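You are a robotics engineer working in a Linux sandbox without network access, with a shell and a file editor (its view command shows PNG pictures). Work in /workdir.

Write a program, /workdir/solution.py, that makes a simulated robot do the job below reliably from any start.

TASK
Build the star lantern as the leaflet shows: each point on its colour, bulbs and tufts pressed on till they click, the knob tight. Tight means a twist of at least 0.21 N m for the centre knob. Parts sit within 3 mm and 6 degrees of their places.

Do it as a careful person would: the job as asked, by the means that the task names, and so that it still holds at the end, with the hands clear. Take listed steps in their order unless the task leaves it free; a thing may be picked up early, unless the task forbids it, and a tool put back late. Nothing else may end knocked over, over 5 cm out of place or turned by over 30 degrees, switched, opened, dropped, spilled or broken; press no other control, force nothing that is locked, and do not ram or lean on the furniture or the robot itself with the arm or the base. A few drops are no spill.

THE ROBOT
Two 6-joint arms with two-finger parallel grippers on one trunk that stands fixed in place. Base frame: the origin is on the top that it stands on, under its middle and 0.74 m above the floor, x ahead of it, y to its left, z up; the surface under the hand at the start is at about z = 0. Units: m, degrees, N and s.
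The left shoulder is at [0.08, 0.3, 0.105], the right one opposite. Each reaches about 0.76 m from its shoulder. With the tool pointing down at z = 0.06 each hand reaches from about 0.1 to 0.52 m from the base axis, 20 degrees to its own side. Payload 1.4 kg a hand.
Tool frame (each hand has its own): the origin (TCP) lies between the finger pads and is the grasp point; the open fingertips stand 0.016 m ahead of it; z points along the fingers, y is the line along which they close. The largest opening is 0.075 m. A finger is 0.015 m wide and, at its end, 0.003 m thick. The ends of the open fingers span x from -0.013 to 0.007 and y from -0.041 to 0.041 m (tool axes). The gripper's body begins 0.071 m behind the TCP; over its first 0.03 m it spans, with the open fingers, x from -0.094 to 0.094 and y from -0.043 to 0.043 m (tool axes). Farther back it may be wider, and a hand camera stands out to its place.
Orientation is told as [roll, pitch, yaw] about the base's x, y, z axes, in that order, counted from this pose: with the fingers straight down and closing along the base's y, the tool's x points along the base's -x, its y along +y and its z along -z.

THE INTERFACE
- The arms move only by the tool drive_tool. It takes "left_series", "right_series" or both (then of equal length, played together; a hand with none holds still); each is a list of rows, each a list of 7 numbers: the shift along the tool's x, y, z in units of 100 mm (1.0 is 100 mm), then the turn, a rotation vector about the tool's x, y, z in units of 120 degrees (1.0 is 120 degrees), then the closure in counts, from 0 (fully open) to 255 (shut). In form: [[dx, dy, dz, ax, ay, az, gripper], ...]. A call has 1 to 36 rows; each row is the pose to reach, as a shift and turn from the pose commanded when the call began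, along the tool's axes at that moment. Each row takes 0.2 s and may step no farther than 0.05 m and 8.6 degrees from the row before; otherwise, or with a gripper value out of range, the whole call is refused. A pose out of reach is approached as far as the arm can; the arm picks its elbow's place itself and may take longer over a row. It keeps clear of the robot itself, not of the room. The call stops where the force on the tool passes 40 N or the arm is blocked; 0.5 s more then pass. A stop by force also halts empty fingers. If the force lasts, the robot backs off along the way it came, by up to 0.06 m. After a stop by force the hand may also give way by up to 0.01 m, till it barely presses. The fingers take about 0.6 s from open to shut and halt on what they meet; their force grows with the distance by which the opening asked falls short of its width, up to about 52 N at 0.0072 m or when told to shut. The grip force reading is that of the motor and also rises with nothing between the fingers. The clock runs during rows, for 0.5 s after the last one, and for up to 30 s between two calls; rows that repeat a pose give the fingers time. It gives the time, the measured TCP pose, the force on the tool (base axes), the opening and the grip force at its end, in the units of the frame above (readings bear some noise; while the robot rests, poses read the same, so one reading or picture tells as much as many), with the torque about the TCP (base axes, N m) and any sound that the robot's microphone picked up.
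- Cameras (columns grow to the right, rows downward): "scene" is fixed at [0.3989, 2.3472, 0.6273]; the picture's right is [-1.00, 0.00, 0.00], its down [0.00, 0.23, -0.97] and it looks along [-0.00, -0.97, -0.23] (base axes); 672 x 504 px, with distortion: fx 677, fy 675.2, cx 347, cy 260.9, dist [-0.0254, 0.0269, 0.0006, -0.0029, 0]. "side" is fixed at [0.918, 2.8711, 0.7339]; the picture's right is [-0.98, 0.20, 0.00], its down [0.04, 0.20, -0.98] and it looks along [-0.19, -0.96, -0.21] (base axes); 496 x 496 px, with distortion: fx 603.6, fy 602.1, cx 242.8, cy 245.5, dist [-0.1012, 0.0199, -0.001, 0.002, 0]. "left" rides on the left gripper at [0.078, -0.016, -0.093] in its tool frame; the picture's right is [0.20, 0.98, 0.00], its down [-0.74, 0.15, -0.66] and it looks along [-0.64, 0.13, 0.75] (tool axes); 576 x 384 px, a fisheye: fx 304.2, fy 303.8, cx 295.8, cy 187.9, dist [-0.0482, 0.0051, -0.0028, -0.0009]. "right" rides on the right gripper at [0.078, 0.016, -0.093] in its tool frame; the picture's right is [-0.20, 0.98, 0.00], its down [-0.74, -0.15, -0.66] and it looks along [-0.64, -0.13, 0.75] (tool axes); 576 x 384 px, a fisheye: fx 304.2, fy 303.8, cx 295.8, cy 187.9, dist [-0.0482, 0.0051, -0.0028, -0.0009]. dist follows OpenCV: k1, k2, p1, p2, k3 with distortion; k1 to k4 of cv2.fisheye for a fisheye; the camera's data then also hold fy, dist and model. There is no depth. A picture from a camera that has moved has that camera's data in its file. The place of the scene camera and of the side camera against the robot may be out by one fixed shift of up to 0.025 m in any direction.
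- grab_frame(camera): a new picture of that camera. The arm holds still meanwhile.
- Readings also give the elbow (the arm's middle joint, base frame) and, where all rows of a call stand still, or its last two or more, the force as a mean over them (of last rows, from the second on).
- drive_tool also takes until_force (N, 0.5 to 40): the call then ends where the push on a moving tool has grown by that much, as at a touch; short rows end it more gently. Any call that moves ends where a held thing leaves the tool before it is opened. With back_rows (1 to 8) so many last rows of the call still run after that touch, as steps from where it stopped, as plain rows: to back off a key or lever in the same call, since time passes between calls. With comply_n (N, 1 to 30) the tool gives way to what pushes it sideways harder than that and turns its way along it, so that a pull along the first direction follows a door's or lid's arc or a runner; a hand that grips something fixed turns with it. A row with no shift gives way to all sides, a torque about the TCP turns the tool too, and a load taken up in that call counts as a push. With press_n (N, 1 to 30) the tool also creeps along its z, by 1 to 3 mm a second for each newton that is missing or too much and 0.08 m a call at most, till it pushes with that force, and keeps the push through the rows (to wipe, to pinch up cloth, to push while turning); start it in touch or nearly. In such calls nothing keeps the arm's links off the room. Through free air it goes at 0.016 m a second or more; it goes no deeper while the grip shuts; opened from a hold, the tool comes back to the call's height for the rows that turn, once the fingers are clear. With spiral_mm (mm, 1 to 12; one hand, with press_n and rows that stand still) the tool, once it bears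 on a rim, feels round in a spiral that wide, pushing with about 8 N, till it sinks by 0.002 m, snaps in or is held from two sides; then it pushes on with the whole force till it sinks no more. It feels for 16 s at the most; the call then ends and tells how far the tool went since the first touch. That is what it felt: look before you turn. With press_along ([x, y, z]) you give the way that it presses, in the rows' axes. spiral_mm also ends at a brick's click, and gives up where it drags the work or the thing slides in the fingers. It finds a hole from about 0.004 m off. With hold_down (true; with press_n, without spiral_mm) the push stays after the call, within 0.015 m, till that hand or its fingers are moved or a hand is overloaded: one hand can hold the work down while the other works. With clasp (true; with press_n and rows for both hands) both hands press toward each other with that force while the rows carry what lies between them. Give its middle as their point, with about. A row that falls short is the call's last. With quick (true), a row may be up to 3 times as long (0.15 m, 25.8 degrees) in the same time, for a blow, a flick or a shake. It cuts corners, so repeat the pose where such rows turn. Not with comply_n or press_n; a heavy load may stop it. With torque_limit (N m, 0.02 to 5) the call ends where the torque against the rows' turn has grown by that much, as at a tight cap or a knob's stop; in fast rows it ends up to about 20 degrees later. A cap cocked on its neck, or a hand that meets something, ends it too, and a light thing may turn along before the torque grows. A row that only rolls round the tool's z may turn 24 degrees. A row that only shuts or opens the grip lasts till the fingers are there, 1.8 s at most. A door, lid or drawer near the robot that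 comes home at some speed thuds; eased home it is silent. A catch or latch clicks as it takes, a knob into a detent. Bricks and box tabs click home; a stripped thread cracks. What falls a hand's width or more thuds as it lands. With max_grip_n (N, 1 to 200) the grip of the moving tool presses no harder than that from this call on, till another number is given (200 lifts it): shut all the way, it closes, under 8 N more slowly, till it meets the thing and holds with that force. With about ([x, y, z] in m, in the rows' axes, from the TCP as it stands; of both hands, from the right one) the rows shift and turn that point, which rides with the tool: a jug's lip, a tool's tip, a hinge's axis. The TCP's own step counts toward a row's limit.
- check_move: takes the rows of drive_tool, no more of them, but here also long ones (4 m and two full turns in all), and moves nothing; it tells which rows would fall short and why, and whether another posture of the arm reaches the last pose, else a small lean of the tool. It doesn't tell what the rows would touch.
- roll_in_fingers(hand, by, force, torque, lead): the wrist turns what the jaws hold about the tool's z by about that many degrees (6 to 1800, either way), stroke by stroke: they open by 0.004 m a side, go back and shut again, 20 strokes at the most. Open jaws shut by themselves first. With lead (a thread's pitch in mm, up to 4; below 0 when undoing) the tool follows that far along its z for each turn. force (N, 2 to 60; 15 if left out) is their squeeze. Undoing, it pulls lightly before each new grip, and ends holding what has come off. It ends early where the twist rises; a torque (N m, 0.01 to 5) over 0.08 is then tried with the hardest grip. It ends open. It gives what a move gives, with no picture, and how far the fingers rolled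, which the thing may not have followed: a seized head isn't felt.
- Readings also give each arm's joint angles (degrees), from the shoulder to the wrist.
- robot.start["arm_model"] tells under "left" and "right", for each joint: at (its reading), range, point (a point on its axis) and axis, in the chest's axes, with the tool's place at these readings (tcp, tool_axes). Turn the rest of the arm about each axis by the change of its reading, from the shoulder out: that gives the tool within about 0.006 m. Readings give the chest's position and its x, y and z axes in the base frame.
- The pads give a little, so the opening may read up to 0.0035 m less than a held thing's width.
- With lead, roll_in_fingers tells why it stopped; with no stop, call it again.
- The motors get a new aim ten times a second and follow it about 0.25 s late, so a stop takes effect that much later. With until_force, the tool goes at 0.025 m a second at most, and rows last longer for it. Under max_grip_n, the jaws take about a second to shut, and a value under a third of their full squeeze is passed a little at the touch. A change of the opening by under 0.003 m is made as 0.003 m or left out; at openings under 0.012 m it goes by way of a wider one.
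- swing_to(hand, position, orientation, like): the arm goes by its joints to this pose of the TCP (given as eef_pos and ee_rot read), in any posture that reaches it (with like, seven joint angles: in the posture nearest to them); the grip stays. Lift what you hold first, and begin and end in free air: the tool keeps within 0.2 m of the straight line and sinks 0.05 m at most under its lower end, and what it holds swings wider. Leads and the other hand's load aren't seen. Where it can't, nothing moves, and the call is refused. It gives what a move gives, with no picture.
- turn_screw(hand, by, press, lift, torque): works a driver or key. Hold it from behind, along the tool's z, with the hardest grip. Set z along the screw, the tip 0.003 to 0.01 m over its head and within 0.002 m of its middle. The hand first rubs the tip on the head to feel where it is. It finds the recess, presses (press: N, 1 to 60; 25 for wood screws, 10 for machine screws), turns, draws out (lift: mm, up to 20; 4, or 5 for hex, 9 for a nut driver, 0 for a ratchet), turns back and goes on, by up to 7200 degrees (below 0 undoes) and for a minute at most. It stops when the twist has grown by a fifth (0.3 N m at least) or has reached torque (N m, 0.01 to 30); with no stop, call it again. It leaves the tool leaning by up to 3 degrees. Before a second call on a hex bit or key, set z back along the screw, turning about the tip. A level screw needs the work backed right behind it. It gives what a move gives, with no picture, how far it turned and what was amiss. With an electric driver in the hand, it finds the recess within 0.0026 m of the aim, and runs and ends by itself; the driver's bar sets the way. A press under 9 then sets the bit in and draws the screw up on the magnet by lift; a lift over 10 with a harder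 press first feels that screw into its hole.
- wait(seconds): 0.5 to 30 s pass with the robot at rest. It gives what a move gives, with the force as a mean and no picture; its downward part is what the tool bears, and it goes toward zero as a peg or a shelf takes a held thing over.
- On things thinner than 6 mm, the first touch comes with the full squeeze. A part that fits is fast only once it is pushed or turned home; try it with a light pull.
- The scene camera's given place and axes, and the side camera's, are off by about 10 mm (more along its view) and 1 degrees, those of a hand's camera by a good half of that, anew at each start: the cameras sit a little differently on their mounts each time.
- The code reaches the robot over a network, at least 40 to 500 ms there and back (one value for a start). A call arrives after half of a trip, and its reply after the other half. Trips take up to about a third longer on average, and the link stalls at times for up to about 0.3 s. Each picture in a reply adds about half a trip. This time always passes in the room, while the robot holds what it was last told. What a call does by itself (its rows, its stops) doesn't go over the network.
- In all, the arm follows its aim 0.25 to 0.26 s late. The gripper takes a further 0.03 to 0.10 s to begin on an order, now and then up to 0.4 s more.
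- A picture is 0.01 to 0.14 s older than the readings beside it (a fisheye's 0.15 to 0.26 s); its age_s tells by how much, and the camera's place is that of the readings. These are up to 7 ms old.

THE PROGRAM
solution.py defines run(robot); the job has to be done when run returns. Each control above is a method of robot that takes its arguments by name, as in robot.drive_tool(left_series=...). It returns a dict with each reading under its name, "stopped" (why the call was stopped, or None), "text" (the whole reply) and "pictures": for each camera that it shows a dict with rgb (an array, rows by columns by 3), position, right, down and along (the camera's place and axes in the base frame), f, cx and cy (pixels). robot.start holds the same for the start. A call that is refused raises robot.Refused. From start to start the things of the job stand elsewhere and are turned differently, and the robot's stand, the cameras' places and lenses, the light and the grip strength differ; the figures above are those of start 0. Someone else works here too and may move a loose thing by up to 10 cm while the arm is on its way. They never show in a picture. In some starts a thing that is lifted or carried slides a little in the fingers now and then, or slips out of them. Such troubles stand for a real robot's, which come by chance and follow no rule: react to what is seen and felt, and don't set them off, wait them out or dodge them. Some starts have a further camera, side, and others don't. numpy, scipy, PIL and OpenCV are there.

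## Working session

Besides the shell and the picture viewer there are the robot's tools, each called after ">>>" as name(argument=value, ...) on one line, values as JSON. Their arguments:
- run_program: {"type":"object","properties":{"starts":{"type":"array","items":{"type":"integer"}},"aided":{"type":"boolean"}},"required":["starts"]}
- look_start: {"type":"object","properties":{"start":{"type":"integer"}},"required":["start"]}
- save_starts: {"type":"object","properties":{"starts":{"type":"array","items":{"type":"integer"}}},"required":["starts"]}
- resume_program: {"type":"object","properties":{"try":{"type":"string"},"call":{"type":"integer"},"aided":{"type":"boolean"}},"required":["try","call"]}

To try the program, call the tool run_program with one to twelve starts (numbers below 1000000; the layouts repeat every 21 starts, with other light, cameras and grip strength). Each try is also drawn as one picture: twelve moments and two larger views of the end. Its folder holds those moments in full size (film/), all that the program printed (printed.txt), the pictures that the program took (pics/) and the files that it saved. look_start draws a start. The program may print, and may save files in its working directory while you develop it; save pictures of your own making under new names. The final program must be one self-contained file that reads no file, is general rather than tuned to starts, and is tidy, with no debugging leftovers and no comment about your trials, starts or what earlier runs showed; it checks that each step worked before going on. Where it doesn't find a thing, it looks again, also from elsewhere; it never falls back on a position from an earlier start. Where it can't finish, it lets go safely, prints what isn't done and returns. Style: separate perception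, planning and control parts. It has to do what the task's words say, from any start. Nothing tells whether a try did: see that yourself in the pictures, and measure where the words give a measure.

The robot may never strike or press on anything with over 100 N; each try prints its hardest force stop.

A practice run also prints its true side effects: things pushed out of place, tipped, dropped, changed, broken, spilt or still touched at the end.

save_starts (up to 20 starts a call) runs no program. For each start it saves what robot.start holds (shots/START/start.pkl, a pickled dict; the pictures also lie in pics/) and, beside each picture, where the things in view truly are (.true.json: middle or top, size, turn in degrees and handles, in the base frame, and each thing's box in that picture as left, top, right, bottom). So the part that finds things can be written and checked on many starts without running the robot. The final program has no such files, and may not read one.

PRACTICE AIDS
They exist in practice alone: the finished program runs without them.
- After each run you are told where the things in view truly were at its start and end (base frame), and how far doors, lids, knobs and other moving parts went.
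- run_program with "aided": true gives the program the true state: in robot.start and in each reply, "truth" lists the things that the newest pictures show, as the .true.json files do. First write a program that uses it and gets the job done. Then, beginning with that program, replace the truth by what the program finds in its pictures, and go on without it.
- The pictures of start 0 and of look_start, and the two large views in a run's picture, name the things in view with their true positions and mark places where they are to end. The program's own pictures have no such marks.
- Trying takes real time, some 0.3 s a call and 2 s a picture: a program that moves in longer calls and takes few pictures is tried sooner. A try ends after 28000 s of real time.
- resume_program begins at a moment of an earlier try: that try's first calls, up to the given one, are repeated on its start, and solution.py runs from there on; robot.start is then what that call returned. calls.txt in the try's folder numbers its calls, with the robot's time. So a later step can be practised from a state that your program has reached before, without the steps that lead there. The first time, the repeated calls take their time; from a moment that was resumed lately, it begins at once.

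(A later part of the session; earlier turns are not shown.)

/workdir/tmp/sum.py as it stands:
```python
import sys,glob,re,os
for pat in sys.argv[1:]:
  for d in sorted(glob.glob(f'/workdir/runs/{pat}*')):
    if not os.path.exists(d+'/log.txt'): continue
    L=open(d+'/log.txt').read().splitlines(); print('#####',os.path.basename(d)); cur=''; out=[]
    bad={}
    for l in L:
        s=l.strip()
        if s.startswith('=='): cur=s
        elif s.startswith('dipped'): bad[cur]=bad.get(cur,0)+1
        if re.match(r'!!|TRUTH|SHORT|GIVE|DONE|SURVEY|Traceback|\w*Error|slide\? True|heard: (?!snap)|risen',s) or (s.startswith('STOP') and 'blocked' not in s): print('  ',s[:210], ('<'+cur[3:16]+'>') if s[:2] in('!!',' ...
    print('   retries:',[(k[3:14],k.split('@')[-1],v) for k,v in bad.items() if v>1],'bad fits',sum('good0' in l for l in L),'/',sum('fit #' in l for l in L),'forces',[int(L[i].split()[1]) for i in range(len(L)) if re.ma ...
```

>>> run_program(starts=[274,282,289,292,295,303,310,313,278,283,287,273])

```text
start 274: the program ran to its end; ended at 2152 s after 1127 calls; force stops 0; side effects: none; picture: runs/055_start274/film.png
truly, at the start (base frame, m): star frame middle [0.51, -0.065, 0.039], turned -179.0 degrees; red star point middle [0.786, -0.045, 0.032], turned 0.0 degrees; yellow star point middle [0.284, -0.149, 0.032], turned -86.0 degrees; green star point middle [0.765, -0.179, 0.032], turned 1.0 degrees; blue star point middle [0.741, 0.077, 0.032], turned 0.0 degrees; white star point middle [0.179, -0.225, 0.032], turned -96.0 degrees; centre rosette middle [0.066, -0.129, 0.009], turned 170.0 degrees; lantern bulb middle [0.313, 0.097, 0.022], turned 158.0 degrees; lantern bulb middle [0.274, 0.113, 0.022],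 turned 158.0 degrees; lantern bulb middle [0.236, 0.129, 0.022], turned 158.0 degrees; tinsel tuft middle [0.298, 0.024, 0.014], turned -151.0 degrees; tinsel tuft middle [0.234, 0.016, 0.014], turned -176.0 degrees; tinsel tuft middle [0.153, 0.041, 0.014], turned 168.0 degrees; tinsel tuft middle [0.154, -0.052, 0.014], turned 166.0 degrees; tinsel tuft middle [0.044, 0.071, 0.014], turned -166.0 degrees; lantern leaflet middle [0.529, -0.352, 0.133], turned -179.0 degrees
truly, at the end (base frame, m): star frame middle [0.47, -0.081, 0.039], turned -172.0 degrees; red star point middle [0.48, -0.159, 0.038], turned -82.0 degrees; yellow star point middle [0.392, -0.111, 0.038], turned -154.0 degrees; green star point middle [0.41, -0.013, 0.038], turned 133.0 degrees; blue star point middle [0.509, 0.0, 0.038], turned 62.0 degrees; white star point middle [0.551, -0.089, 0.038], turned -10.0 degrees; centre rosette middle [0.47, -0.074, 0.062], turned 117.0 degrees; lantern bulb middle [0.5, -0.016, 0.03], turned 129.0 degrees; lantern bulb middle [0.423, -0.026, 0.03], turned 171.0 degrees; lantern bulb middle [0.534, -0.086, 0.03], turned 132.0 degrees; tinsel tuft middle [0.451, 0.06, 0.025], turned 173.0 degrees; tinsel tuft middle [0.562, -0.172, 0.025], turned 138.0 degrees; tinsel tuft middle [0.336, -0.05, 0.025], turned 143.0 degrees; tinsel tuft middle [0.404, -0.193, 0.025], turned 107.0 degrees; tinsel tuft middle [0.591, -0.016, 0.025], turned -80.0 degrees; centre knob middle [0.469, -0.074, 0.081], turned -58.0 degrees

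start 282: the program ran to its end; ended at 2567 s after 1158 calls; force stops 0; side effects: none; picture: runs/055_start282/film.png
truly, at the start (base frame, m): star frame middle [0.536, -0.028, 0.039], turned 177.0 degrees; red star point middle [0.791, 0.003, 0.032], turned 4.0 degrees; yellow star point middle [0.321, -0.068, 0.032], turned -93.0 degrees; green star point middle [0.789, -0.109, 0.032], turned 4.0 degrees; blue star point middle [0.781, 0.17, 0.032], turned -15.0 degrees; white star point middle [0.203, -0.065, 0.032], turned -81.0 degrees; centre rosette middle [0.078, -0.133, 0.009], turned 175.0 degrees; lantern bulb middle [0.328, 0.162, 0.022], turned 166.0 degrees; lantern bulb middle [0.287, 0.173, 0.022], turned 166.0 degrees; lantern bulb middle [0.246, 0.183, 0.022], turned 166.0 degrees; lantern bulb middle [0.206, 0.194, 0.022], turned 166.0 degrees; lantern bulb middle [0.165, 0.204, 0.022], turned 166.0 degrees; tinsel tuft middle [0.336, 0.053, 0.014], turned 164.0 degrees; tinsel tuft middle [0.285, 0.086, 0.014], turned 161.0 degrees; tinsel tuft middle [0.233, 0.048, 0.014], turned -172.0 degrees; tinsel tuft middle [0.121, -0.022, 0.014], turned -179.0 degrees
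truly, at the end (base frame, m): star frame middle [0.406, -0.038, 0.039], turned 148.0 degrees; red star point middle [0.364, -0.105, 0.038], turned -122.0 degrees; yellow star point middle [0.328, -0.012, 0.038], turned 166.0 degrees; green star point middle [0.404, 0.052, 0.038], turned 93.0 degrees; blue star point middle [0.488, -0.001, 0.038], turned 22.0 degrees; white star point middle [0.463, -0.097, 0.038], turned -51.0 degrees; centre rosette middle [0.409, -0.033, 0.062], turned -84.0 degrees; lantern bulb middle [0.452, -0.084, 0.03], turned 175.0 degrees; lantern bulb middle [0.471, -0.008, 0.03], turned 172.0 degrees; lantern bulb middle [0.374, -0.088, 0.03], turned 150.0 degrees; lantern bulb middle [0.405, 0.033, 0.03], turned 156.0 degrees; lantern bulb middle [0.346, -0.016, 0.03], turned 152.0 degrees; tinsel tuft middle [0.284, -0.083, 0.025], turned -175.0 degrees; tinsel tuft middle [0.418, -0.167, 0.025], turned 180.0 degrees; tinsel tuft middle [0.482, 0.081, 0.025], turned -113.0 degrees; tinsel tuft middle [0.54, -0.066, 0.025], turned 121.0 degrees

start 289: the program ran to its end; ended at 1971 s after 1177 calls; force stops 0; side effects: none; picture: runs/055_start289/film.png
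truly, at the start (base frame, m): star frame middle [0.482, -0.041, 0.039], turned 179.0 degrees; red star point middle [0.789, -0.043, 0.032], turned 5.0 degrees; yellow star point middle [0.265, -0.116, 0.032], turned -98.0 degrees; green star point middle [0.761, -0.168, 0.032], turned -3.0 degrees; blue star point middle [0.757, 0.083, 0.032], turned -2.0 degrees; white star point middle [0.146, -0.122, 0.032], turned -91.0 degrees; centre rosette middle [0.038, -0.117, 0.009], turned 169.0 degrees; lantern bulb middle [0.357, 0.162, 0.022], turned 163.0 degrees; lantern bulb middle [0.317, 0.175, 0.022], turned 163.0 degrees; lantern bulb middle [0.277, 0.187, 0.022], turned 163.0 degrees; lantern bulb middle [0.236, 0.2, 0.022], turned 163.0 degrees; tinsel tuft middle [0.286, 0.031, 0.014], turned 165.0 degrees; tinsel tuft middle [0.23, 0.052, 0.014], turned -167.0 degrees; tinsel tuft middle [0.222, 0.005, 0.014], turned 171.0 degrees; tinsel tuft middle [0.172, 0.094, 0.014], turned -155.0 degrees; tinsel tuft middle [0.103, 0.09, 0.014], turned 144.0 degrees
truly, at the end (base frame, m): star frame middle [0.465, -0.055, 0.039], turned 180.0 degrees; red star point middle [0.464, -0.133, 0.038], turned -90.0 degrees; yellow star point middle [0.383, -0.074, 0.038], turned -163.0 degrees; green star point middle [0.416, 0.02, 0.038], turned 126.0 degrees; blue star point middle [0.516, 0.02, 0.038], turned 54.0 degrees; white star point middle [0.545, -0.075, 0.038], turned -19.0 degrees; centre rosette middle [0.465, -0.048, 0.062], turned 168.0 degrees; lantern bulb middle [0.504, 0.005, 0.03], turned 156.0 degrees; lantern bulb middle [0.527, -0.069, 0.03], turned 126.0 degrees; lantern bulb middle [0.402, -0.068, 0.03], turned 134.0 degrees; lantern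 bulb middle [0.426, 0.006, 0.03], turned 124.0 degrees; tinsel tuft middle [0.593, -0.007, 0.025], turned 167.0 degrees; tinsel tuft middle [0.543, -0.158, 0.025], turned 153.0 degrees; tinsel tuft middle [0.466, 0.087, 0.025], turned -160.0 degrees; tinsel tuft middle [0.385, -0.157, 0.025], turned 138.0 degrees; tinsel tuft middle [0.337, -0.005, 0.025], turned 97.0 degrees

start 292: the program ran to its end; ended at 2795 s after 1261 calls; force stops 1, the hardest at 40 N; side effects: none; picture: runs/055_start292/film.png
truly, at the start (base frame, m): star frame middle [0.501, -0.072, 0.039], turned -178.0 degrees; red star point middle [0.8, -0.033, 0.032], turned 5.0 degrees; yellow star point middle [0.273, -0.143, 0.032], turned -101.0 degrees; green star point middle [0.752, -0.177, 0.032], turned 12.0 degrees; blue star point middle [0.729, 0.172, 0.032], turned 2.0 degrees; white star point middle [0.153, -0.136, 0.032], turned -98.0 degrees; centre rosette middle [-0.001, -0.12, 0.009], turned -160.0 degrees; lantern bulb middle [0.252, 0.166, 0.022], turned -158.0 degrees; lantern bulb middle [0.213, 0.15, 0.022], turned -158.0 degrees; lantern bulb middle [0.175, 0.134, 0.022], turned -158.0 degrees; lantern bulb middle [0.136, 0.118, 0.022], turned -158.0 degrees; lantern bulb middle [0.097, 0.102, 0.022], turned -158.0 degrees; tinsel tuft middle [0.422, 0.123, 0.014], turned -155.0 degrees; tinsel tuft middle [0.312, -0.017, 0.014], turned 154.0 degrees; tinsel tuft middle [0.197, 0.045, 0.014], turned 163.0 degrees; tinsel tuft middle [0.125, 0.047, 0.014], turned -167.0 degrees
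truly, at the end (base frame, m): star frame middle [0.468, 0.163, 0.039], turned 179.0 degrees; red star point middle [0.466, 0.084, 0.038], turned -91.0 degrees; yellow star point middle [0.387, 0.144, 0.038], turned -163.0 degrees; green star point middle [0.42, 0.238, 0.038], turned 125.0 degrees; blue star point middle [0.519, 0.236, 0.038], turned 53.0 degrees; white star point middle [0.547, 0.141, 0.038], turned -19.0 degrees; centre rosette middle [0.468, 0.169, 0.062], turned 154.0 degrees; tinsel tuft middle [0.471, 0.304, 0.025], turned -156.0 degrees; tinsel tuft middle [0.545, 0.058, 0.025], turned -172.0 degrees; tinsel tuft middle [0.386, 0.062, 0.025], turned 95.0 degrees; tinsel tuft middle [0.34, 0.213, 0.025], turned -112.0 degrees; tinsel tuft middle [0.597, 0.208, 0.025], turned -16.0 degrees; centre knob middle [0.468, 0.169, 0.081], turned -109.0 degrees; bulb block middle [0.174, 0.134, 0.008], turned -158.0 degrees; lantern leaflet middle [0.51, -0.362, 0.133], turned 179.0 degrees

start 295: the program ran to its end; ended at 2212 s after 1122 calls; force stops 0; side effects: none; picture: runs/055_start295/film.png
truly, at the start (base frame, m): star frame middle [0.51, -0.065, 0.039], turned -179.0 degrees; red star point middle [0.786, -0.045, 0.032], turned 0.0 degrees; yellow star point middle [0.284, -0.149, 0.032], turned -86.0 degrees; green star point middle [0.765, -0.179, 0.032], turned 1.0 degrees; blue star point middle [0.741, 0.077, 0.032], turned 0.0 degrees; white star point middle [0.179, -0.225, 0.032], turned -96.0 degrees; centre rosette middle [0.066, -0.129, 0.009], turned 170.0 degrees; lantern bulb middle [0.313, 0.097, 0.022], turned 158.0 degrees; lantern bulb middle [0.274, 0.113, 0.022], turned 158.0 degrees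; lantern bulb middle [0.236, 0.129, 0.022], turned 158.0 degrees; lantern bulb middle [0.197, 0.145, 0.022], turned 158.0 degrees; lantern bulb middle [0.158, 0.161, 0.022], turned 158.0 degrees; tinsel tuft middle [0.298, 0.024, 0.014], turned -151.0 degrees; tinsel tuft middle [0.234, 0.016, 0.014], turned -176.0 degrees; tinsel tuft middle [0.153, 0.041, 0.014], turned 168.0 degrees; tinsel tuft middle [0.154, -0.052, 0.014], turned 166.0 degrees
truly, at the end (base frame, m): star frame middle [0.454, -0.081, 0.039], turned 176.0 degrees; red star point middle [0.448, -0.159, 0.038], turned -94.0 degrees; yellow star point middle [0.371, -0.095, 0.038], turned -166.0 degrees; green star point middle [0.409, -0.002, 0.038], turned 122.0 degrees; blue star point middle [0.508, -0.008, 0.038], turned 50.0 degrees; white star point middle [0.533, -0.105, 0.038], turned -22.0 degrees; centre rosette middle [0.454, -0.074, 0.062], turned -103.0 degrees; lantern bulb middle [0.496, -0.023, 0.03], turned 120.0 degrees; lantern bulb middle [0.419, -0.018, 0.03], turned 160.0 degrees; lantern bulb middle [0.45, -0.14, 0.03], turned 92.0 degrees; lantern bulb middle [0.39, -0.09, 0.03], turned 112.0 degrees; lantern bulb middle [0.515, -0.099, 0.03], turned 76.0 degrees; tinsel tuft middle [0.526, -0.188, 0.025], turned 166.0 degrees; tinsel tuft middle [0.585, -0.041, 0.025], turned -162.0 degrees; tinsel tuft middle [0.329, -0.024, 0.025], turned -166.0 degrees; tinsel tuft middle [0.368, -0.178, 0.025], turned 96.0 degrees

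start 303: the program ran to its end; ended at 2455 s after 1221 calls; force stops 0; side effects: none; picture: runs/055_start303/film.png
truly, at the start (base frame, m): star frame middle [0.536, -0.028, 0.039], turned 177.0 degrees; red star point middle [0.791, 0.003, 0.032], turned 4.0 degrees; yellow star point middle [0.321, -0.068, 0.032], turned -93.0 degrees; green star point middle [0.789, -0.109, 0.032], turned 4.0 degrees; blue star point middle [0.781, 0.17, 0.032], turned -15.0 degrees; white star point middle [0.203, -0.065, 0.032], turned -81.0 degrees; centre rosette middle [0.078, -0.133, 0.009], turned 175.0 degrees; lantern bulb middle [0.328, 0.162, 0.022], turned 166.0 degrees; lantern bulb middle [0.287, 0.173, 0.022], turned 166.0 degrees; lantern bulb middle [0.246, 0.183, 0.022], turned 166.0 degrees; tinsel tuft middle [0.336, 0.053, 0.014], turned 164.0 degrees; tinsel tuft middle [0.285, 0.086, 0.014], turned 161.0 degrees; tinsel tuft middle [0.233, 0.048, 0.014], turned -172.0 degrees; tinsel tuft middle [0.121, -0.022, 0.014], turned -179.0 degrees; tinsel tuft middle [0.153, 0.059, 0.014], turned -156.0 degrees; centre knob middle [0.085, 0.145, 0.011], turned -145.0 degrees
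truly, at the end (base frame, m): star frame middle [0.404, -0.03, 0.039], turned 150.0 degrees; red star point middle [0.364, -0.098, 0.038], turned -120.0 degrees; yellow star point middle [0.325, -0.008, 0.038], turned 168.0 degrees; green star point middle [0.398, 0.06, 0.038], turned 96.0 degrees; blue star point middle [0.485, 0.01, 0.038], turned 24.0 degrees; white star point middle [0.463, -0.087, 0.038], turned -48.0 degrees; centre rosette middle [0.407, -0.025, 0.062], turned -81.0 degrees; tinsel tuft middle [0.284, -0.08, 0.025], turned -173.0 degrees; tinsel tuft middle [0.421, -0.159, 0.025], turned -178.0 degrees; tinsel tuft middle [0.474, 0.092, 0.025], turned -111.0 degrees; tinsel tuft middle [0.539, -0.053, 0.025], turned 122.0 degrees; tinsel tuft middle [0.316, 0.075, 0.025], turned -82.0 degrees; centre knob middle [0.407, -0.025, 0.081], turned -133.0 degrees; bulb block middle [0.247, 0.182, 0.008], turned 166.0 degrees; lantern leaflet middle [0.55, -0.314, 0.133], turned -180.0 degrees

start 310: the program ran to its end; ended at 2039 s after 1062 calls; force stops 0; side effects: none; picture: runs/055_start310/film.png
truly, at the start (base frame, m): star frame middle [0.482, -0.041, 0.039], turned 179.0 degrees; red star point middle [0.789, -0.043, 0.032], turned 5.0 degrees; yellow star point middle [0.265, -0.116, 0.032], turned -98.0 degrees; green star point middle [0.761, -0.168, 0.032], turned -3.0 degrees; blue star point middle [0.757, 0.083, 0.032], turned -2.0 degrees; white star point middle [0.146, -0.122, 0.032], turned -91.0 degrees; centre rosette middle [0.038, -0.117, 0.009], turned 169.0 degrees; lantern bulb middle [0.357, 0.162, 0.022], turned 163.0 degrees; lantern bulb middle [0.317, 0.175, 0.022], turned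 163.0 degrees; lantern bulb middle [0.277, 0.187, 0.022], turned 163.0 degrees; lantern bulb middle [0.236, 0.2, 0.022], turned 163.0 degrees; lantern bulb middle [0.196, 0.212, 0.022], turned 163.0 degrees; tinsel tuft middle [0.286, 0.031, 0.014], turned 165.0 degrees; tinsel tuft middle [0.23, 0.052, 0.014], turned -167.0 degrees; tinsel tuft middle [0.222, 0.005, 0.014], turned 171.0 degrees; tinsel tuft middle [0.172, 0.094, 0.014], turned -155.0 degrees
truly, at the end (base frame, m): star frame middle [0.466, -0.056, 0.039], turned -180.0 degrees; red star point middle [0.466, -0.135, 0.038], turned -90.0 degrees; yellow star point middle [0.385, -0.076, 0.038], turned -162.0 degrees; green star point middle [0.416, 0.019, 0.038], turned 126.0 degrees; blue star point middle [0.516, 0.019, 0.038], turned 55.0 degrees; white star point middle [0.547, -0.076, 0.038], turned -18.0 degrees; centre rosette middle [0.466, -0.05, 0.062], turned 156.0 degrees; lantern bulb middle [0.504, 0.004, 0.03], turned 156.0 degrees; lantern bulb middle [0.529, -0.07, 0.03], turned 114.0 degrees; lantern bulb middle [0.403, -0.07, 0.03], turned 135.0 degrees; lantern bulb middle [0.427, 0.004, 0.03], turned 123.0 degrees; tinsel tuft middle [0.594, -0.007, 0.025], turned 168.0 degrees; tinsel tuft middle [0.545, -0.158, 0.025], turned 154.0 degrees; tinsel tuft middle [0.465, 0.086, 0.025], turned -159.0 degrees; tinsel tuft middle [0.387, -0.159, 0.025], turned 138.0 degrees; tinsel tuft middle [0.337, -0.008, 0.025], turned 80.0 degrees

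start 313: the program ran to its end; ended at 1607 s after 640 calls; force stops 0; side effects: none; picture: runs/055_start313/film.png
truly, at the start (base frame, m): star frame middle [0.501, -0.072, 0.039], turned -178.0 degrees; red star point middle [0.8, -0.033, 0.032], turned 5.0 degrees; yellow star point middle [0.273, -0.143, 0.032], turned -101.0 degrees; green star point middle [0.752, -0.177, 0.032], turned 12.0 degrees; blue star point middle [0.729, 0.172, 0.032], turned 2.0 degrees; white star point middle [0.153, -0.136, 0.032], turned -98.0 degrees; centre rosette middle [-0.001, -0.12, 0.009], turned -160.0 degrees; lantern bulb middle [0.252, 0.166, 0.022], turned -158.0 degrees; tinsel tuft middle [0.422, 0.123, 0.014], turned -155.0 degrees; tinsel tuft middle [0.312, -0.017, 0.014], turned 154.0 degrees; tinsel tuft middle [0.197, 0.045, 0.014], turned 163.0 degrees; tinsel tuft middle [0.125, 0.047, 0.014], turned -167.0 degrees; tinsel tuft middle [0.093, -0.024, 0.014], turned -168.0 degrees; lantern leaflet middle [0.51, -0.362, 0.133], turned 179.0 degrees; bulb block middle [0.175, 0.134, 0.008], turned -158.0 degrees
truly, at the end (base frame, m): star frame middle [0.507, -0.094, 0.039], turned 180.0 degrees; red star point middle [0.506, -0.172, 0.038], turned -90.0 degrees; yellow star point middle [0.427, -0.113, 0.038], turned -162.0 degrees; green star point middle [0.747, -0.216, 0.025], turned 20.0 degrees; blue star point middle [0.556, -0.02, 0.038], turned 54.0 degrees; white star point middle [0.588, -0.114, 0.038], turned -18.0 degrees; centre rosette middle [-0.001, -0.12, 0.009], turned -160.0 degrees; lantern bulb middle [0.545, -0.034, 0.03], turned 165.0 degrees; lantern bulb middle [0.468, -0.034, 0.03], turned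 163.0 degrees; tinsel tuft middle [0.422, 0.123, 0.014], turned -155.0 degrees; tinsel tuft middle [0.312, -0.017, 0.014], turned 154.0 degrees; tinsel tuft middle [0.197, 0.045, 0.014], turned 163.0 degrees; tinsel tuft middle [0.125, 0.047, 0.014], turned -167.0 degrees; tinsel tuft middle [0.093, -0.024, 0.014], turned -168.0 degrees; bulb block middle [0.175, 0.133, 0.008], turned -157.0 degrees; lantern leaflet middle [0.51, -0.362, 0.133], turned 179.0 degrees

start 278: the program ran to its end; ended at 1412 s after 791 calls; force stops 0; side effects: none; picture: runs/055_start278/film.png
truly, at the start (base frame, m): star frame middle [0.36, 0.282, 0.039], turned -91.0 degrees; red star point middle [0.341, 0.603, 0.032], turned 78.0 degrees; yellow star point middle [0.466, 0.063, 0.032], turned -3.0 degrees; green star point middle [0.456, 0.603, 0.032], turned 98.0 degrees; blue star point middle [0.195, 0.527, 0.032], turned 103.0 degrees; white star point middle [0.518, -0.057, 0.032], turned 2.0 degrees; centre rosette middle [0.397, -0.169, 0.009], turned -98.0 degrees; lantern bulb middle [0.157, 0.079, 0.022], turned -109.0 degrees; lantern bulb middle [0.143, 0.04, 0.022], turned -109.0 degrees; lantern bulb middle [0.129, 0.0, 0.022], turned -109.0 degrees; lantern bulb middle [0.115, -0.04, 0.022], turned -109.0 degrees; lantern bulb middle [0.102, -0.079, 0.022], turned -109.0 degrees; tinsel tuft middle [0.264, 0.081, 0.014], turned -95.0 degrees; tinsel tuft middle [0.358, 0.092, 0.014], turned -112.0 degrees; tinsel tuft middle [0.387, -0.046, 0.014], turned -99.0 degrees; tinsel tuft middle [0.216, -0.012, 0.014], turned -124.0 degrees
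truly, at the end (base frame, m): star frame middle [0.356, 0.282, 0.039], turned -92.0 degrees; red star point middle [0.435, 0.28, 0.038], turned -2.0 degrees; yellow star point middle [0.373, 0.201, 0.038], turned -74.0 degrees; green star point middle [0.281, 0.234, 0.038], turned -146.0 degrees; blue star point middle [0.283, 0.333, 0.038], turned 142.0 degrees; white star point middle [0.378, 0.361, 0.038], turned 71.0 degrees; centre rosette middle [0.349, 0.282, 0.062], turned -39.0 degrees; lantern bulb middle [0.295, 0.244, 0.03], turned -74.0 degrees; lantern bulb middle [0.416, 0.28, 0.03], turned -35.0 degrees; lantern bulb middle [0.372, 0.344, 0.03], turned -24.0 degrees; lantern bulb middle [0.297, 0.322, 0.03], turned -42.0 degrees; lantern bulb middle [0.368, 0.218, 0.03], turned -32.0 degrees; tinsel tuft middle [0.215, 0.285, 0.025], turned -8.0 degrees; tinsel tuft middle [0.311, 0.411, 0.025], turned 10.0 degrees; tinsel tuft middle [0.457, 0.2, 0.025], turned -77.0 degrees; tinsel tuft middle [0.304, 0.155, 0.025], turned -76.0 degrees

start 283: the program ran to its end; ended at 1719 s after 834 calls; force stops 0; side effects: none; picture: runs/055_start283/film.png
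truly, at the start (base frame, m): star frame middle [0.292, 0.361, 0.039], turned -85.0 degrees; red star point middle [0.295, 0.608, 0.032], turned 95.0 degrees; yellow star point middle [0.389, 0.116, 0.032], turned -10.0 degrees; green star point middle [0.436, 0.617, 0.032], turned 87.0 degrees; blue star point middle [0.188, 0.663, 0.032], turned 97.0 degrees; white star point middle [0.424, -0.004, 0.032], turned -3.0 degrees; centre rosette middle [0.404, -0.122, 0.009], turned -119.0 degrees; lantern bulb middle [0.082, 0.134, 0.022], turned -75.0 degrees; lantern bulb middle [0.093, 0.094, 0.022], turned -75.0 degrees; lantern bulb middle [0.104, 0.053, 0.022], turned -75.0 degrees; lantern bulb middle [0.114, 0.013, 0.022], turned -75.0 degrees; lantern bulb middle [0.125, -0.028, 0.022], turned -75.0 degrees; tinsel tuft middle [0.23, 0.142, 0.014], turned -64.0 degrees; tinsel tuft middle [0.289, 0.152, 0.014], turned -87.0 degrees; tinsel tuft middle [0.254, -0.089, 0.014], turned -63.0 degrees; centre knob middle [0.184, 0.017, 0.011], turned -92.0 degrees
truly, at the end (base frame, m): star frame middle [0.317, 0.428, 0.039], turned -84.0 degrees; red star point middle [0.395, 0.437, 0.038], turned 6.0 degrees; yellow star point middle [0.346, 0.35, 0.038], turned -66.0 degrees; green star point middle [0.248, 0.37, 0.038], turned -137.0 degrees; blue star point middle [0.237, 0.469, 0.038], turned 150.0 degrees; white star point middle [0.328, 0.51, 0.038], turned 78.0 degrees; centre rosette middle [0.31, 0.427, 0.062], turned -22.0 degrees; tinsel tuft middle [0.41, 0.518, 0.025], turned -19.0 degrees; tinsel tuft middle [0.255, 0.55, 0.025], turned 13.0 degrees; tinsel tuft middle [0.283, 0.295, 0.025], turned -34.0 degrees; tinsel tuft middle [0.176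, 0.412, 0.025], turned 56.0 degrees; centre knob middle [0.31, 0.427, 0.081], turned -157.0 degrees; lantern leaflet middle [0.603, 0.411, 0.133], turned -92.0 degrees; bulb block middle [0.103, 0.053, 0.008], turned -75.0 degrees

start 287: the program ran to its end; ended at 1601 s after 834 calls; force stops 0; side effects: none; picture: runs/055_start287/film.png
truly, at the start (base frame, m): star frame middle [0.298, 0.363, 0.039], turned -91.0 degrees; red star point middle [0.29, 0.613, 0.032], turned 96.0 degrees; yellow star point middle [0.389, 0.147, 0.032], turned -1.0 degrees; green star point middle [0.458, 0.635, 0.032], turned 69.0 degrees; blue star point middle [0.171, 0.614, 0.032], turned 103.0 degrees; white star point middle [0.356, 0.019, 0.032], turned 0.0 degrees; centre rosette middle [0.406, -0.125, 0.009], turned -73.0 degrees; tinsel tuft middle [0.265, 0.181, 0.014], turned -91.0 degrees; tinsel tuft middle [0.248, 0.113, 0.014], turned -111.0 degrees; tinsel tuft middle [0.273, -0.065, 0.014], turned -69.0 degrees; lantern leaflet middle [0.578, 0.286, 0.133], turned -87.0 degrees; bulb block middle [0.124, 0.061, 0.008], turned -83.0 degrees
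truly, at the end (base frame, m): star frame middle [0.294, 0.448, 0.039], turned -90.0 degrees; red star point middle [0.373, 0.448, 0.038], turned 0.0 degrees; yellow star point middle [0.313, 0.368, 0.038], turned -73.0 degrees; green star point middle [0.219, 0.399, 0.038], turned -145.0 degrees; blue star point middle [0.22, 0.499, 0.038], turned 144.0 degrees; white star point middle [0.315, 0.529, 0.038], turned 71.0 degrees; centre rosette middle [0.288, 0.448, 0.062], turned 1.0 degrees; tinsel tuft middle [0.245, 0.32, 0.025], turned -55.0 degrees; tinsel tuft middle [0.153, 0.449, 0.025], turned -18.0 degrees; tinsel tuft middle [0.247, 0.577, 0.025], turned 0.0 degrees; centre knob middle [0.288, 0.448, 0.081], turned -86.0 degrees; lantern leaflet middle [0.578, 0.286, 0.133], turned -87.0 degrees; bulb block middle [0.124, 0.062, 0.008], turned -83.0 degrees

start 273: the program ran to its end; ended at 1541 s after 851 calls; force stops 0; side effects: none; picture: runs/055_start273/film.png
truly, at the start (base frame, m): star frame middle [0.471, 0.162, 0.039], turned -129.0 degrees; red star point middle [0.639, 0.358, 0.032], turned 45.0 degrees; yellow star point middle [0.35, -0.033, 0.032], turned -42.0 degrees; green star point middle [0.718, 0.282, 0.032], turned 49.0 degrees; blue star point middle [0.531, 0.47, 0.032], turned 47.0 degrees; white star point middle [0.303, -0.145, 0.032], turned -48.0 degrees; centre rosette middle [0.194, -0.241, 0.009], turned -152.0 degrees; lantern bulb middle [0.236, 0.254, 0.022], turned -132.0 degrees; lantern bulb middle [0.208, 0.222, 0.022], turned -132.0 degrees; lantern bulb middle [0.18, 0.191, 0.022], turned -132.0 degrees; lantern bulb middle [0.152, 0.16, 0.022], turned -132.0 degrees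; lantern bulb middle [0.125, 0.128, 0.022], turned -132.0 degrees; tinsel tuft middle [0.264, 0.083, 0.014], turned -130.0 degrees; tinsel tuft middle [0.208, 0.046, 0.014], turned -111.0 degrees; tinsel tuft middle [0.239, -0.028, 0.014], turned -138.0 degrees; tinsel tuft middle [0.182, -0.13, 0.014], turned -134.0 degrees
truly, at the end (base frame, m): star frame middle [0.448, 0.178, 0.039], turned -130.0 degrees; red star point middle [0.509, 0.128, 0.038], turned -39.0 degrees; yellow star point middle [0.412, 0.104, 0.038], turned -112.0 degrees; green star point middle [0.36, 0.188, 0.038], turned 176.0 degrees; blue star point middle [0.423, 0.264, 0.038], turned 104.0 degrees; white star point middle [0.515, 0.227, 0.038], turned 32.0 degrees; centre rosette middle [0.443, 0.183, 0.062], turned -117.0 degrees; tinsel tuft middle [0.494, 0.308, 0.025], turned -16.0 degrees; tinsel tuft middle [0.329, 0.111, 0.025], turned -78.0 degrees; tinsel tuft middle [0.578, 0.173, 0.025], turned -125.0 degrees; tinsel tuft middle [0.476, 0.052, 0.025], turned -89.0 degrees; tinsel tuft middle [0.34, 0.269, 0.025], turned -83.0 degrees; centre knob middle [0.443, 0.183, 0.081], turned -134.0 degrees; bulb block middle [0.181, 0.19, 0.008], turned -132.0 degrees
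```

```bash
cd /workdir && python tmp/sum.py 055 | grep -v "SHORT\|knocked away \[\]\|risen\|SURVEY" | cut -c1-220
```

```text
##### 055_start273
   !! TROUBLE the tuft is not where it was @718 <tuft left cos>
   DONE 
   retries: [] bad fits 12 / 719 forces [22, 22, 27, 16, 22, 16, 10, 16, 16, 16] ['checkpoint 850 left 0 cpu 184']
##### 055_start274
   !! TROUBLE the rosette is not where it was @517 <rosette right>
   slide? True [-0.5   1.9   3.19 -4.31 -0.76 -0.09] <tuft left cos>
   !! TROUBLE something is in the way of the tuft @934 <tuft left cos>
   !! TROUBLE something is in the way of the tuft @939 <tuft left cos>
   !! TROUBLE something is in the way of the tuft @1010 <tuft left cos>
   !! TROUBLE something is in the way of the tuft @1015 <tuft left cos>
   DONE 
   retries: [('green point', '464', 3)] bad fits 53 / 930 forces [22, 27, 27, 27, 27, 16, 16, 10, 16, 16] ['checkpoint 1126 left 0 cpu 265']
##### 055_start278
   !! TROUBLE the green point is not where it was @338 <green point l>
   DONE 
   retries: [] bad fits 7 / 595 forces [27, 22, 22, 27, 27, 10, 10, 16, 16, 16] ['checkpoint 790 left 0 cpu 168']
##### 055_start282
   !! TROUBLE the tuft is out of reach @1037 <tuft left cos>
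   slide? True [ 0.19  1.38  3.69 -0.98 -0.85 -1.28] <tuft right co>
   DONE 
   retries: [('red point l', '368', 2), ('green point', '548', 3)] bad fits 36 / 885 forces [22, 22, 22, 22, 27, 16, 10, 10, 16, 16] ['checkpoint 1157 left 0 cpu 278']
##### 055_start283
   DONE 
   retries: [] bad fits 1 / 649 forces [22, 22, 27, 22, 32, 16, 10, 16, 16, 16] ['checkpoint 833 left 0 cpu 160']
##### 055_start287
   DONE 
   retries: [] bad fits 0 / 596 forces [22, 27, 32, 27, 22, 16, 16, 16, 16, 10] ['checkpoint 833 left 0 cpu 161']
##### 055_start289
   slide? True [ 0.8  -0.81 -2.56  1.43  0.81 -0.06] <green point l>
   !! TROUBLE the tuft is not where it was @1052 <tuft right co>
   DONE 
   retries: [('bulb right ', '173', 7)] bad fits 22 / 823 forces [27, 27, 32, 22, 16, 10, 16, 16, 10, 16] ['checkpoint 1176 left 0 cpu 228']
##### 055_start292
   slide? True [-0.43 -5.85  7.88  1.76 -0.44  1.85] <red point lef>
   !! TROUBLE the red point catches on the way down @452 <red point rig>
   DONE 
   retries: [] bad fits 55 / 994 forces [22, 27, 27, 27, 27, 10, 16, 16, 16, 16] ['checkpoint 1260 left 0 cpu 353']
##### 055_start295
   STOP stopped in row 6 (right hand): the held thing left the tool; the commanded pose is now the measured one <rosette right>
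   !! TROUBLE stopped in row 6 (right hand): the held thing left the tool; the commanded pose is now the measured one @628 <rosette right>
   DONE 
   retries: [('yellow poin', '311', 2)] bad fits 40 / 815 forces [27, 22, 27, 22, 16, 16, 10, 16, 10, 10] ['checkpoint 1121 left 0 cpu 239']
##### 055_start303
   STOP stopped in row 6 (left hand): the held thing left the tool; the commanded pose is now the measured one <green point l>
   !! TROUBLE stopped in row 6 (left hand): the held thing left the tool; the commanded pose is now the measured one @553 <green point l>
   !! TROUBLE the tuft is not where it was @1035 <tuft left cos>
   slide? True [ 0.31  1.55  3.49 -1.5  -0.15 -1.09] <tuft right co>
   DONE 
   retries: [('bulb left c', '135', 2), ('red point l', '360', 2)] bad fits 36 / 974 forces [22, 27, 32, 22, 22, 16, 16, 10, 10, 10] ['checkpoint 1220 left 0 cpu 289']
##### 055_start310
   !! TROUBLE the rosette is not where it was @564 <rosette right>
   DONE 
   retries: [] bad fits 21 / 776 forces [27, 22, 22, 22, 22, 16, 10, 16, 16, 10] ['checkpoint 1061 left 0 cpu 217']
##### 055_start313
   !! frame moved in survey @21 <>
   STOP stopped in row 12 (right hand): the held thing left the tool; the commanded pose is now the measured one <green point r>
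   !! TROUBLE stopped in row 12 (right hand): the held thing left the tool; the commanded pose is now the measured one @493 <green point r>
   !! TROUBLE the green point is out of reach @548 <tip over righ>
   !! TROUBLE there is no free way for the arm @579 <tip over righ>
   !! TROUBLE there is no free way for the arm @582 <tip over righ>
   !! TROUBLE there is no free way for the arm @585 <tip over righ>
   !! TROUBLE there is no free way for the arm @588 <tip over righ>
   !! TROUBLE there is no free way for the arm @591 <tip over righ>
   !! TROUBLE there is no free way for the arm @594 <tip over righ>
   !! TROUBLE there is no free way for the arm @597 <tip over righ>
   !! TROUBLE there is no free way for the arm @600 <tip over righ>
   !! TROUBLE there is no free way for the arm @603 <tip over righ>
   !! TROUBLE there is no free way for the arm @606 <tip over righ>
   !! TROUBLE there is no free way for the arm @609 <tip over righ>
   !! TROUBLE there is no free way for the arm @612 <tip over righ>
   !! TROUBLE there is no free way for the arm @615 <tip over righ>
   !! TROUBLE there is no free way for the arm @618 <tip over righ>
   !! TROUBLE there is no free way for the arm @621 <tip over righ>
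   !! TROUBLE there is no free way for the arm @624 <tip over righ>
   !! TROUBLE there is no free way for the arm @627 <tip over righ>
   !! TROUBLE there is no free way for the arm @630 <tip over righ>
   !! TROUBLE there is no free way for the arm @633 <tip over righ>
   !! TROUBLE there is no free way for the arm @636 <tip over righ>
   GIVE UP the green point fails again and again ['green point', 'rosette', 'knob', 'tightening', 'tuft', 'tuft', 'tuft', 'tuft', 'tuft'] 
   retries: [] bad fits 9 / 304 forces [22, 22, 22, 27, 22] ['checkpoint 480 left 9 cpu 120']
```

```bash
cd /workdir && grep -a "^ *\(==\|!!\|set down\|touch\|drawn\|find\|tip\|GIVE\|held\)" runs/055_start313/log.txt | cut -c1-170 | uniq -c | tail -60; ls runs/055_start313/*.pkl | xargs -n1 basename | tr '\n' ' '
```

```text
      1   tip [ 4.58 -1.03 11.94] [-17.7, -2.8, -1.9] 
      1   tip [ 5.16 -2.92 13.92] [17.5, 0.3, 2.1] 
      1   tip [ 1.09 -0.94  5.04] [12.1, 0.4, 0.2] 
      1   tip [ 0.28 -2.21  1.56] [-0.5, -1.2, 3.5] 
      1   tip [ 1.7  -1.81  4.16] [14.4, 2.6, 0.3] 
      1   !! knocked away [] @540
      1    find green point 4 views [array([ 715., -206.,   32.,   90.])] True [0.09 0.09 0.08] 11s
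      1    find green point 4 views [array([ 716., -206.,   32.,   90.])] True [0.09 0.06 0.05] 19s
      1   !! TROUBLE the green point is out of reach @548
      1   == tip over right [ 0.72 -0.21] [-7.74 20.59 -7.  ] -0.0000 @551
      1   tip [2.47 1.39 4.44] [0.9, 1.1, 3.8] 
      1   tip [3.07 1.34 9.91] [15.6, 2.0, 2.0] 
      1   tip [ 4.12 -2.01 10.44] [15.5, 1.6, 1.5] 
      1   tip [ 1.35 -0.78  5.53] [6.7, 0.6, 1.1] 
      1   tip [ 1.36 -0.92  2.62] [1.4, 0.4, 3.6] 
      1   tip [-0.34 -0.89  2.42] [13.4, 3.0, -0.5] 
      1   !! knocked away [] @570
      1    find green point 4 views [array([ 732., -249.,   32.,   90.])] True [0.05 0.02 0.01] 8s
      1    find green point 4 views [array([ 717., -204.,   32.,   90.])] True [0.12 0.09 0.07] 21s
      1   == tip over right [ 0.72 -0.2 ] [-7.28 20.76 -7.  ] 40.12 @578
      1   !! TROUBLE there is no free way for the arm @579
      1   == tip over right [ 0.72 -0.2 ] [-7.28 20.76 -7.  ] 40.12 @582
      1   !! TROUBLE there is no free way for the arm @582
      1   == tip over right [ 0.72 -0.2 ] [-7.28 20.76 -7.  ] 40.12 @585
      1   !! TROUBLE there is no free way for the arm @585
      1   == tip over right [ 0.72 -0.2 ] [-7.28 20.76 -7.  ] 40.12 @588
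      1   !! TROUBLE there is no free way for the arm @588
      1   == tip over right [ 0.72 -0.2 ] [-7.28 20.76 -7.  ] 40.12 @591
      1   !! TROUBLE there is no free way for the arm @591
      1   == tip over right [ 0.72 -0.2 ] [-7.28 20.76 -7.  ] 40.12 @594
      1   !! TROUBLE there is no free way for the arm @594
      1   == tip over right [ 0.72 -0.2 ] [-7.28 20.76 -7.  ] 40.12 @597
      1   !! TROUBLE there is no free way for the arm @597
      1   == tip over right [ 0.72 -0.2 ] [-7.28 20.76 -7.  ] 40.12 @600
      1   !! TROUBLE there is no free way for the arm @600
      1   == tip over right [ 0.72 -0.2 ] [-7.28 20.76 -7.  ] 40.12 @603
      1   !! TROUBLE there is no free way for the arm @603
      1   == tip over right [ 0.72 -0.2 ] [-7.28 20.76 -7.  ] 40.12 @606
      1   !! TROUBLE there is no free way for the arm @606
      1   == tip over right [ 0.72 -0.2 ] [-7.28 20.76 -7.  ] 40.12 @609
      1   !! TROUBLE there is no free way for the arm @609
      1   == tip over right [ 0.72 -0.2 ] [-7.28 20.76 -7.  ] 40.12 @612
      1   !! TROUBLE there is no free way for the arm @612
      1   == tip over right [ 0.72 -0.2 ] [-7.28 20.76 -7.  ] 40.12 @615
      1   !! TROUBLE there is no free way for the arm @615
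      1   == tip over right [ 0.72 -0.2 ] [-7.28 20.76 -7.  ] 40.12 @618
      1   !! TROUBLE there is no free way for the arm @618
      1   == tip over right [ 0.72 -0.2 ] [-7.28 20.76 -7.  ] 40.12 @621
      1   !! TROUBLE there is no free way for the arm @621
      1   == tip over right [ 0.72 -0.2 ] [-7.28 20.76 -7.  ] 40.12 @624
      1   !! TROUBLE there is no free way for the arm @624
      1   == tip over right [ 0.72 -0.2 ] [-7.28 20.76 -7.  ] 40.12 @627
      1   !! TROUBLE there is no free way for the arm @627
      1   == tip over right [ 0.72 -0.2 ] [-7.28 20.76 -7.  ] 40.12 @630
      1   !! TROUBLE there is no free way for the arm @630
      1   == tip over right [ 0.72 -0.2 ] [-7.28 20.76 -7.  ] 40.12 @633
      1   !! TROUBLE there is no free way for the arm @633
      1   == tip over right [ 0.72 -0.2 ] [-7.28 20.76 -7.  ] 40.12 @636
      1   !! TROUBLE there is no free way for the arm @636
      1 GIVE UP the green point fails again and again ['green point', 'rosette', 'knob', 'tightening', 'tuft', 'tuft', 'tuft', 'tuft', 'tuft']
case_0018_frame.pkl case_0021_frame.pkl case_0135_bulb.pkl case_0141_bulb.pkl case_0212_bulb.pkl case_0315_redpoint.pkl case_0433_bluepoint.pkl case_0487_greenpoint.pkl case_0490_greenpoint.pkl ck119.pkl ck152.pkl ck196.pkl ck225.pkl ck271.pkl ck299.pkl ck360.pkl ck419.pkl ck480.pkl ck66.pkl insp_0511.pkl insp_0548.pkl insp_0578.pkl moves.pkl 
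```

```bash
cd /workdir && awk '/checkpoint 480/{f=1} f' runs/055_start313/log.txt | grep -a -v "trim" | cut -c1-150 | grep -a -v "fit #.*\(frame\|red\|blue\|white\|yellow\)" | head -48
```

```text
checkpoint 480 left 9 cpu 120
  seat point [ 265.19 -148.91   -5.92    0.05    0.01 -113.61]
  == green point right cost 9.80 pitch 60 [ 0.73 -0.19] [0.31 0.08] @481
   fit #483 green point good1 m0.88 t0.73 n117 [-0.64 -0.16  1.63 -0.63 -0.97 -0.57]
   fit #485 green point good1 m0.84 t0.85 n154 [-0.2   1.13 -2.69  0.12  0.   -0.44]
   fit #487 green point good0 m0.78 t0.13 n171 [ 0.5   0.62 -1.7  -0.22 -0.31 -0.03]
  miss 0.37 
   fit #490 green point good0 m0.84 t0.12 n176 [ 0.28  0.35 -1.69 -0.37 -0.27  0.11]
  grip off [ 0.55 -0.37  0.71  0.06 -0.12 -0.01] 
  opening 0.0146 48.80 
  STOP stopped in row 12 (right hand): the held thing left the tool; the commanded pose is now the measured one 
  !! TROUBLE stopped in row 12 (right hand): the held thing left the tool; the commanded pose is now the measured one @493
   fit #503 tuft good1 m0.82 t0.60 n34 [-3.98 -5.5  -4.72 -0.76  0.3   1.48]
  !! knocked away [] @503
   find green point 4 views [array([ 712., -209.,   32.,   90.])] True [0.1  0.06 0.04] 10s
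   find green point 4 views [array([ 711., -209.,   32.,   90.])] True [0.11 0.06 0.06] 19s
  seat point [ 244.86 -166.96   26.52    8.45  106.37  -95.26]
  == tip over right [ 0.71 -0.21] [-8.27 20.38 -7.  ] 49.02 @511
  SHORT [-0.18 -0.08  4.02 -0.93  0.75 -0.55] 
   fit #514 green point good1 m1.00 t0.88 n64 [-4.57  0.49  8.96  0.03 -0.36 -0.35]
   fit #516 green point good1 m0.80 t0.77 n105 [ 2.61 -0.71 -2.85 -0.02 -0.28 -0.36]
  miss 3.77 
   fit #519 green point good1 m0.87 t0.80 n101 [ 1.05 -0.47 -2.6   0.02  0.07 -0.21]
  miss 2.27 
   fit #525 green point good1 m0.85 t0.73 n119 [ 0.38  0.99 -2.82 -0.22 -1.06  0.11]
  miss 2.10 
  tip [ 0.05 -2.39 12.42] [-7.8, -2.0, -2.9] 
  tip [ 4.58 -1.03 11.94] [-17.7, -2.8, -1.9] 
  tip [ 5.16 -2.92 13.92] [17.5, 0.3, 2.1] 
  tip [ 1.09 -0.94  5.04] [12.1, 0.4, 0.2] 
  tip [ 0.28 -2.21  1.56] [-0.5, -1.2, 3.5] 
  tip [ 1.7  -1.81  4.16] [14.4, 2.6, 0.3] 
  !! knocked away [] @540
   find green point 4 views [array([ 715., -206.,   32.,   90.])] True [0.09 0.09 0.08] 11s
   find green point 4 views [array([ 716., -206.,   32.,   90.])] True [0.09 0.06 0.05] 19s
  seat point [ 250.05 -163.54   26.57    9.92  106.6   -96.24]
  !! TROUBLE the green point is out of reach @548
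  seat point [ 250.05 -163.54   26.57    9.92  106.6   -96.24]
  == tip over right [ 0.72 -0.21] [-7.74 20.59 -7.  ] -0.0000 @551
   fit #553 green point good1 m0.86 t0.71 n297 [ 0.21  0.29 -0.25  0.28 -0.54  0.07]
   fit #555 green point good1 m0.85 t0.70 n294 [ 0.08  0.16 -0.4   0.37 -0.45  0.01]
  miss 1.50 
  tip [2.47 1.39 4.44] [0.9, 1.1, 3.8] 
  tip [3.07 1.34 9.91] [15.6, 2.0, 2.0] 
  tip [ 4.12 -2.01 10.44] [15.5, 1.6, 1.5] 
  tip [ 1.35 -0.78  5.53] [6.7, 0.6, 1.1] 
  tip [ 1.36 -0.92  2.62] [1.4, 0.4, 3.6] 
  tip [-0.34 -0.89  2.42] [13.4, 3.0, -0.5] 
```

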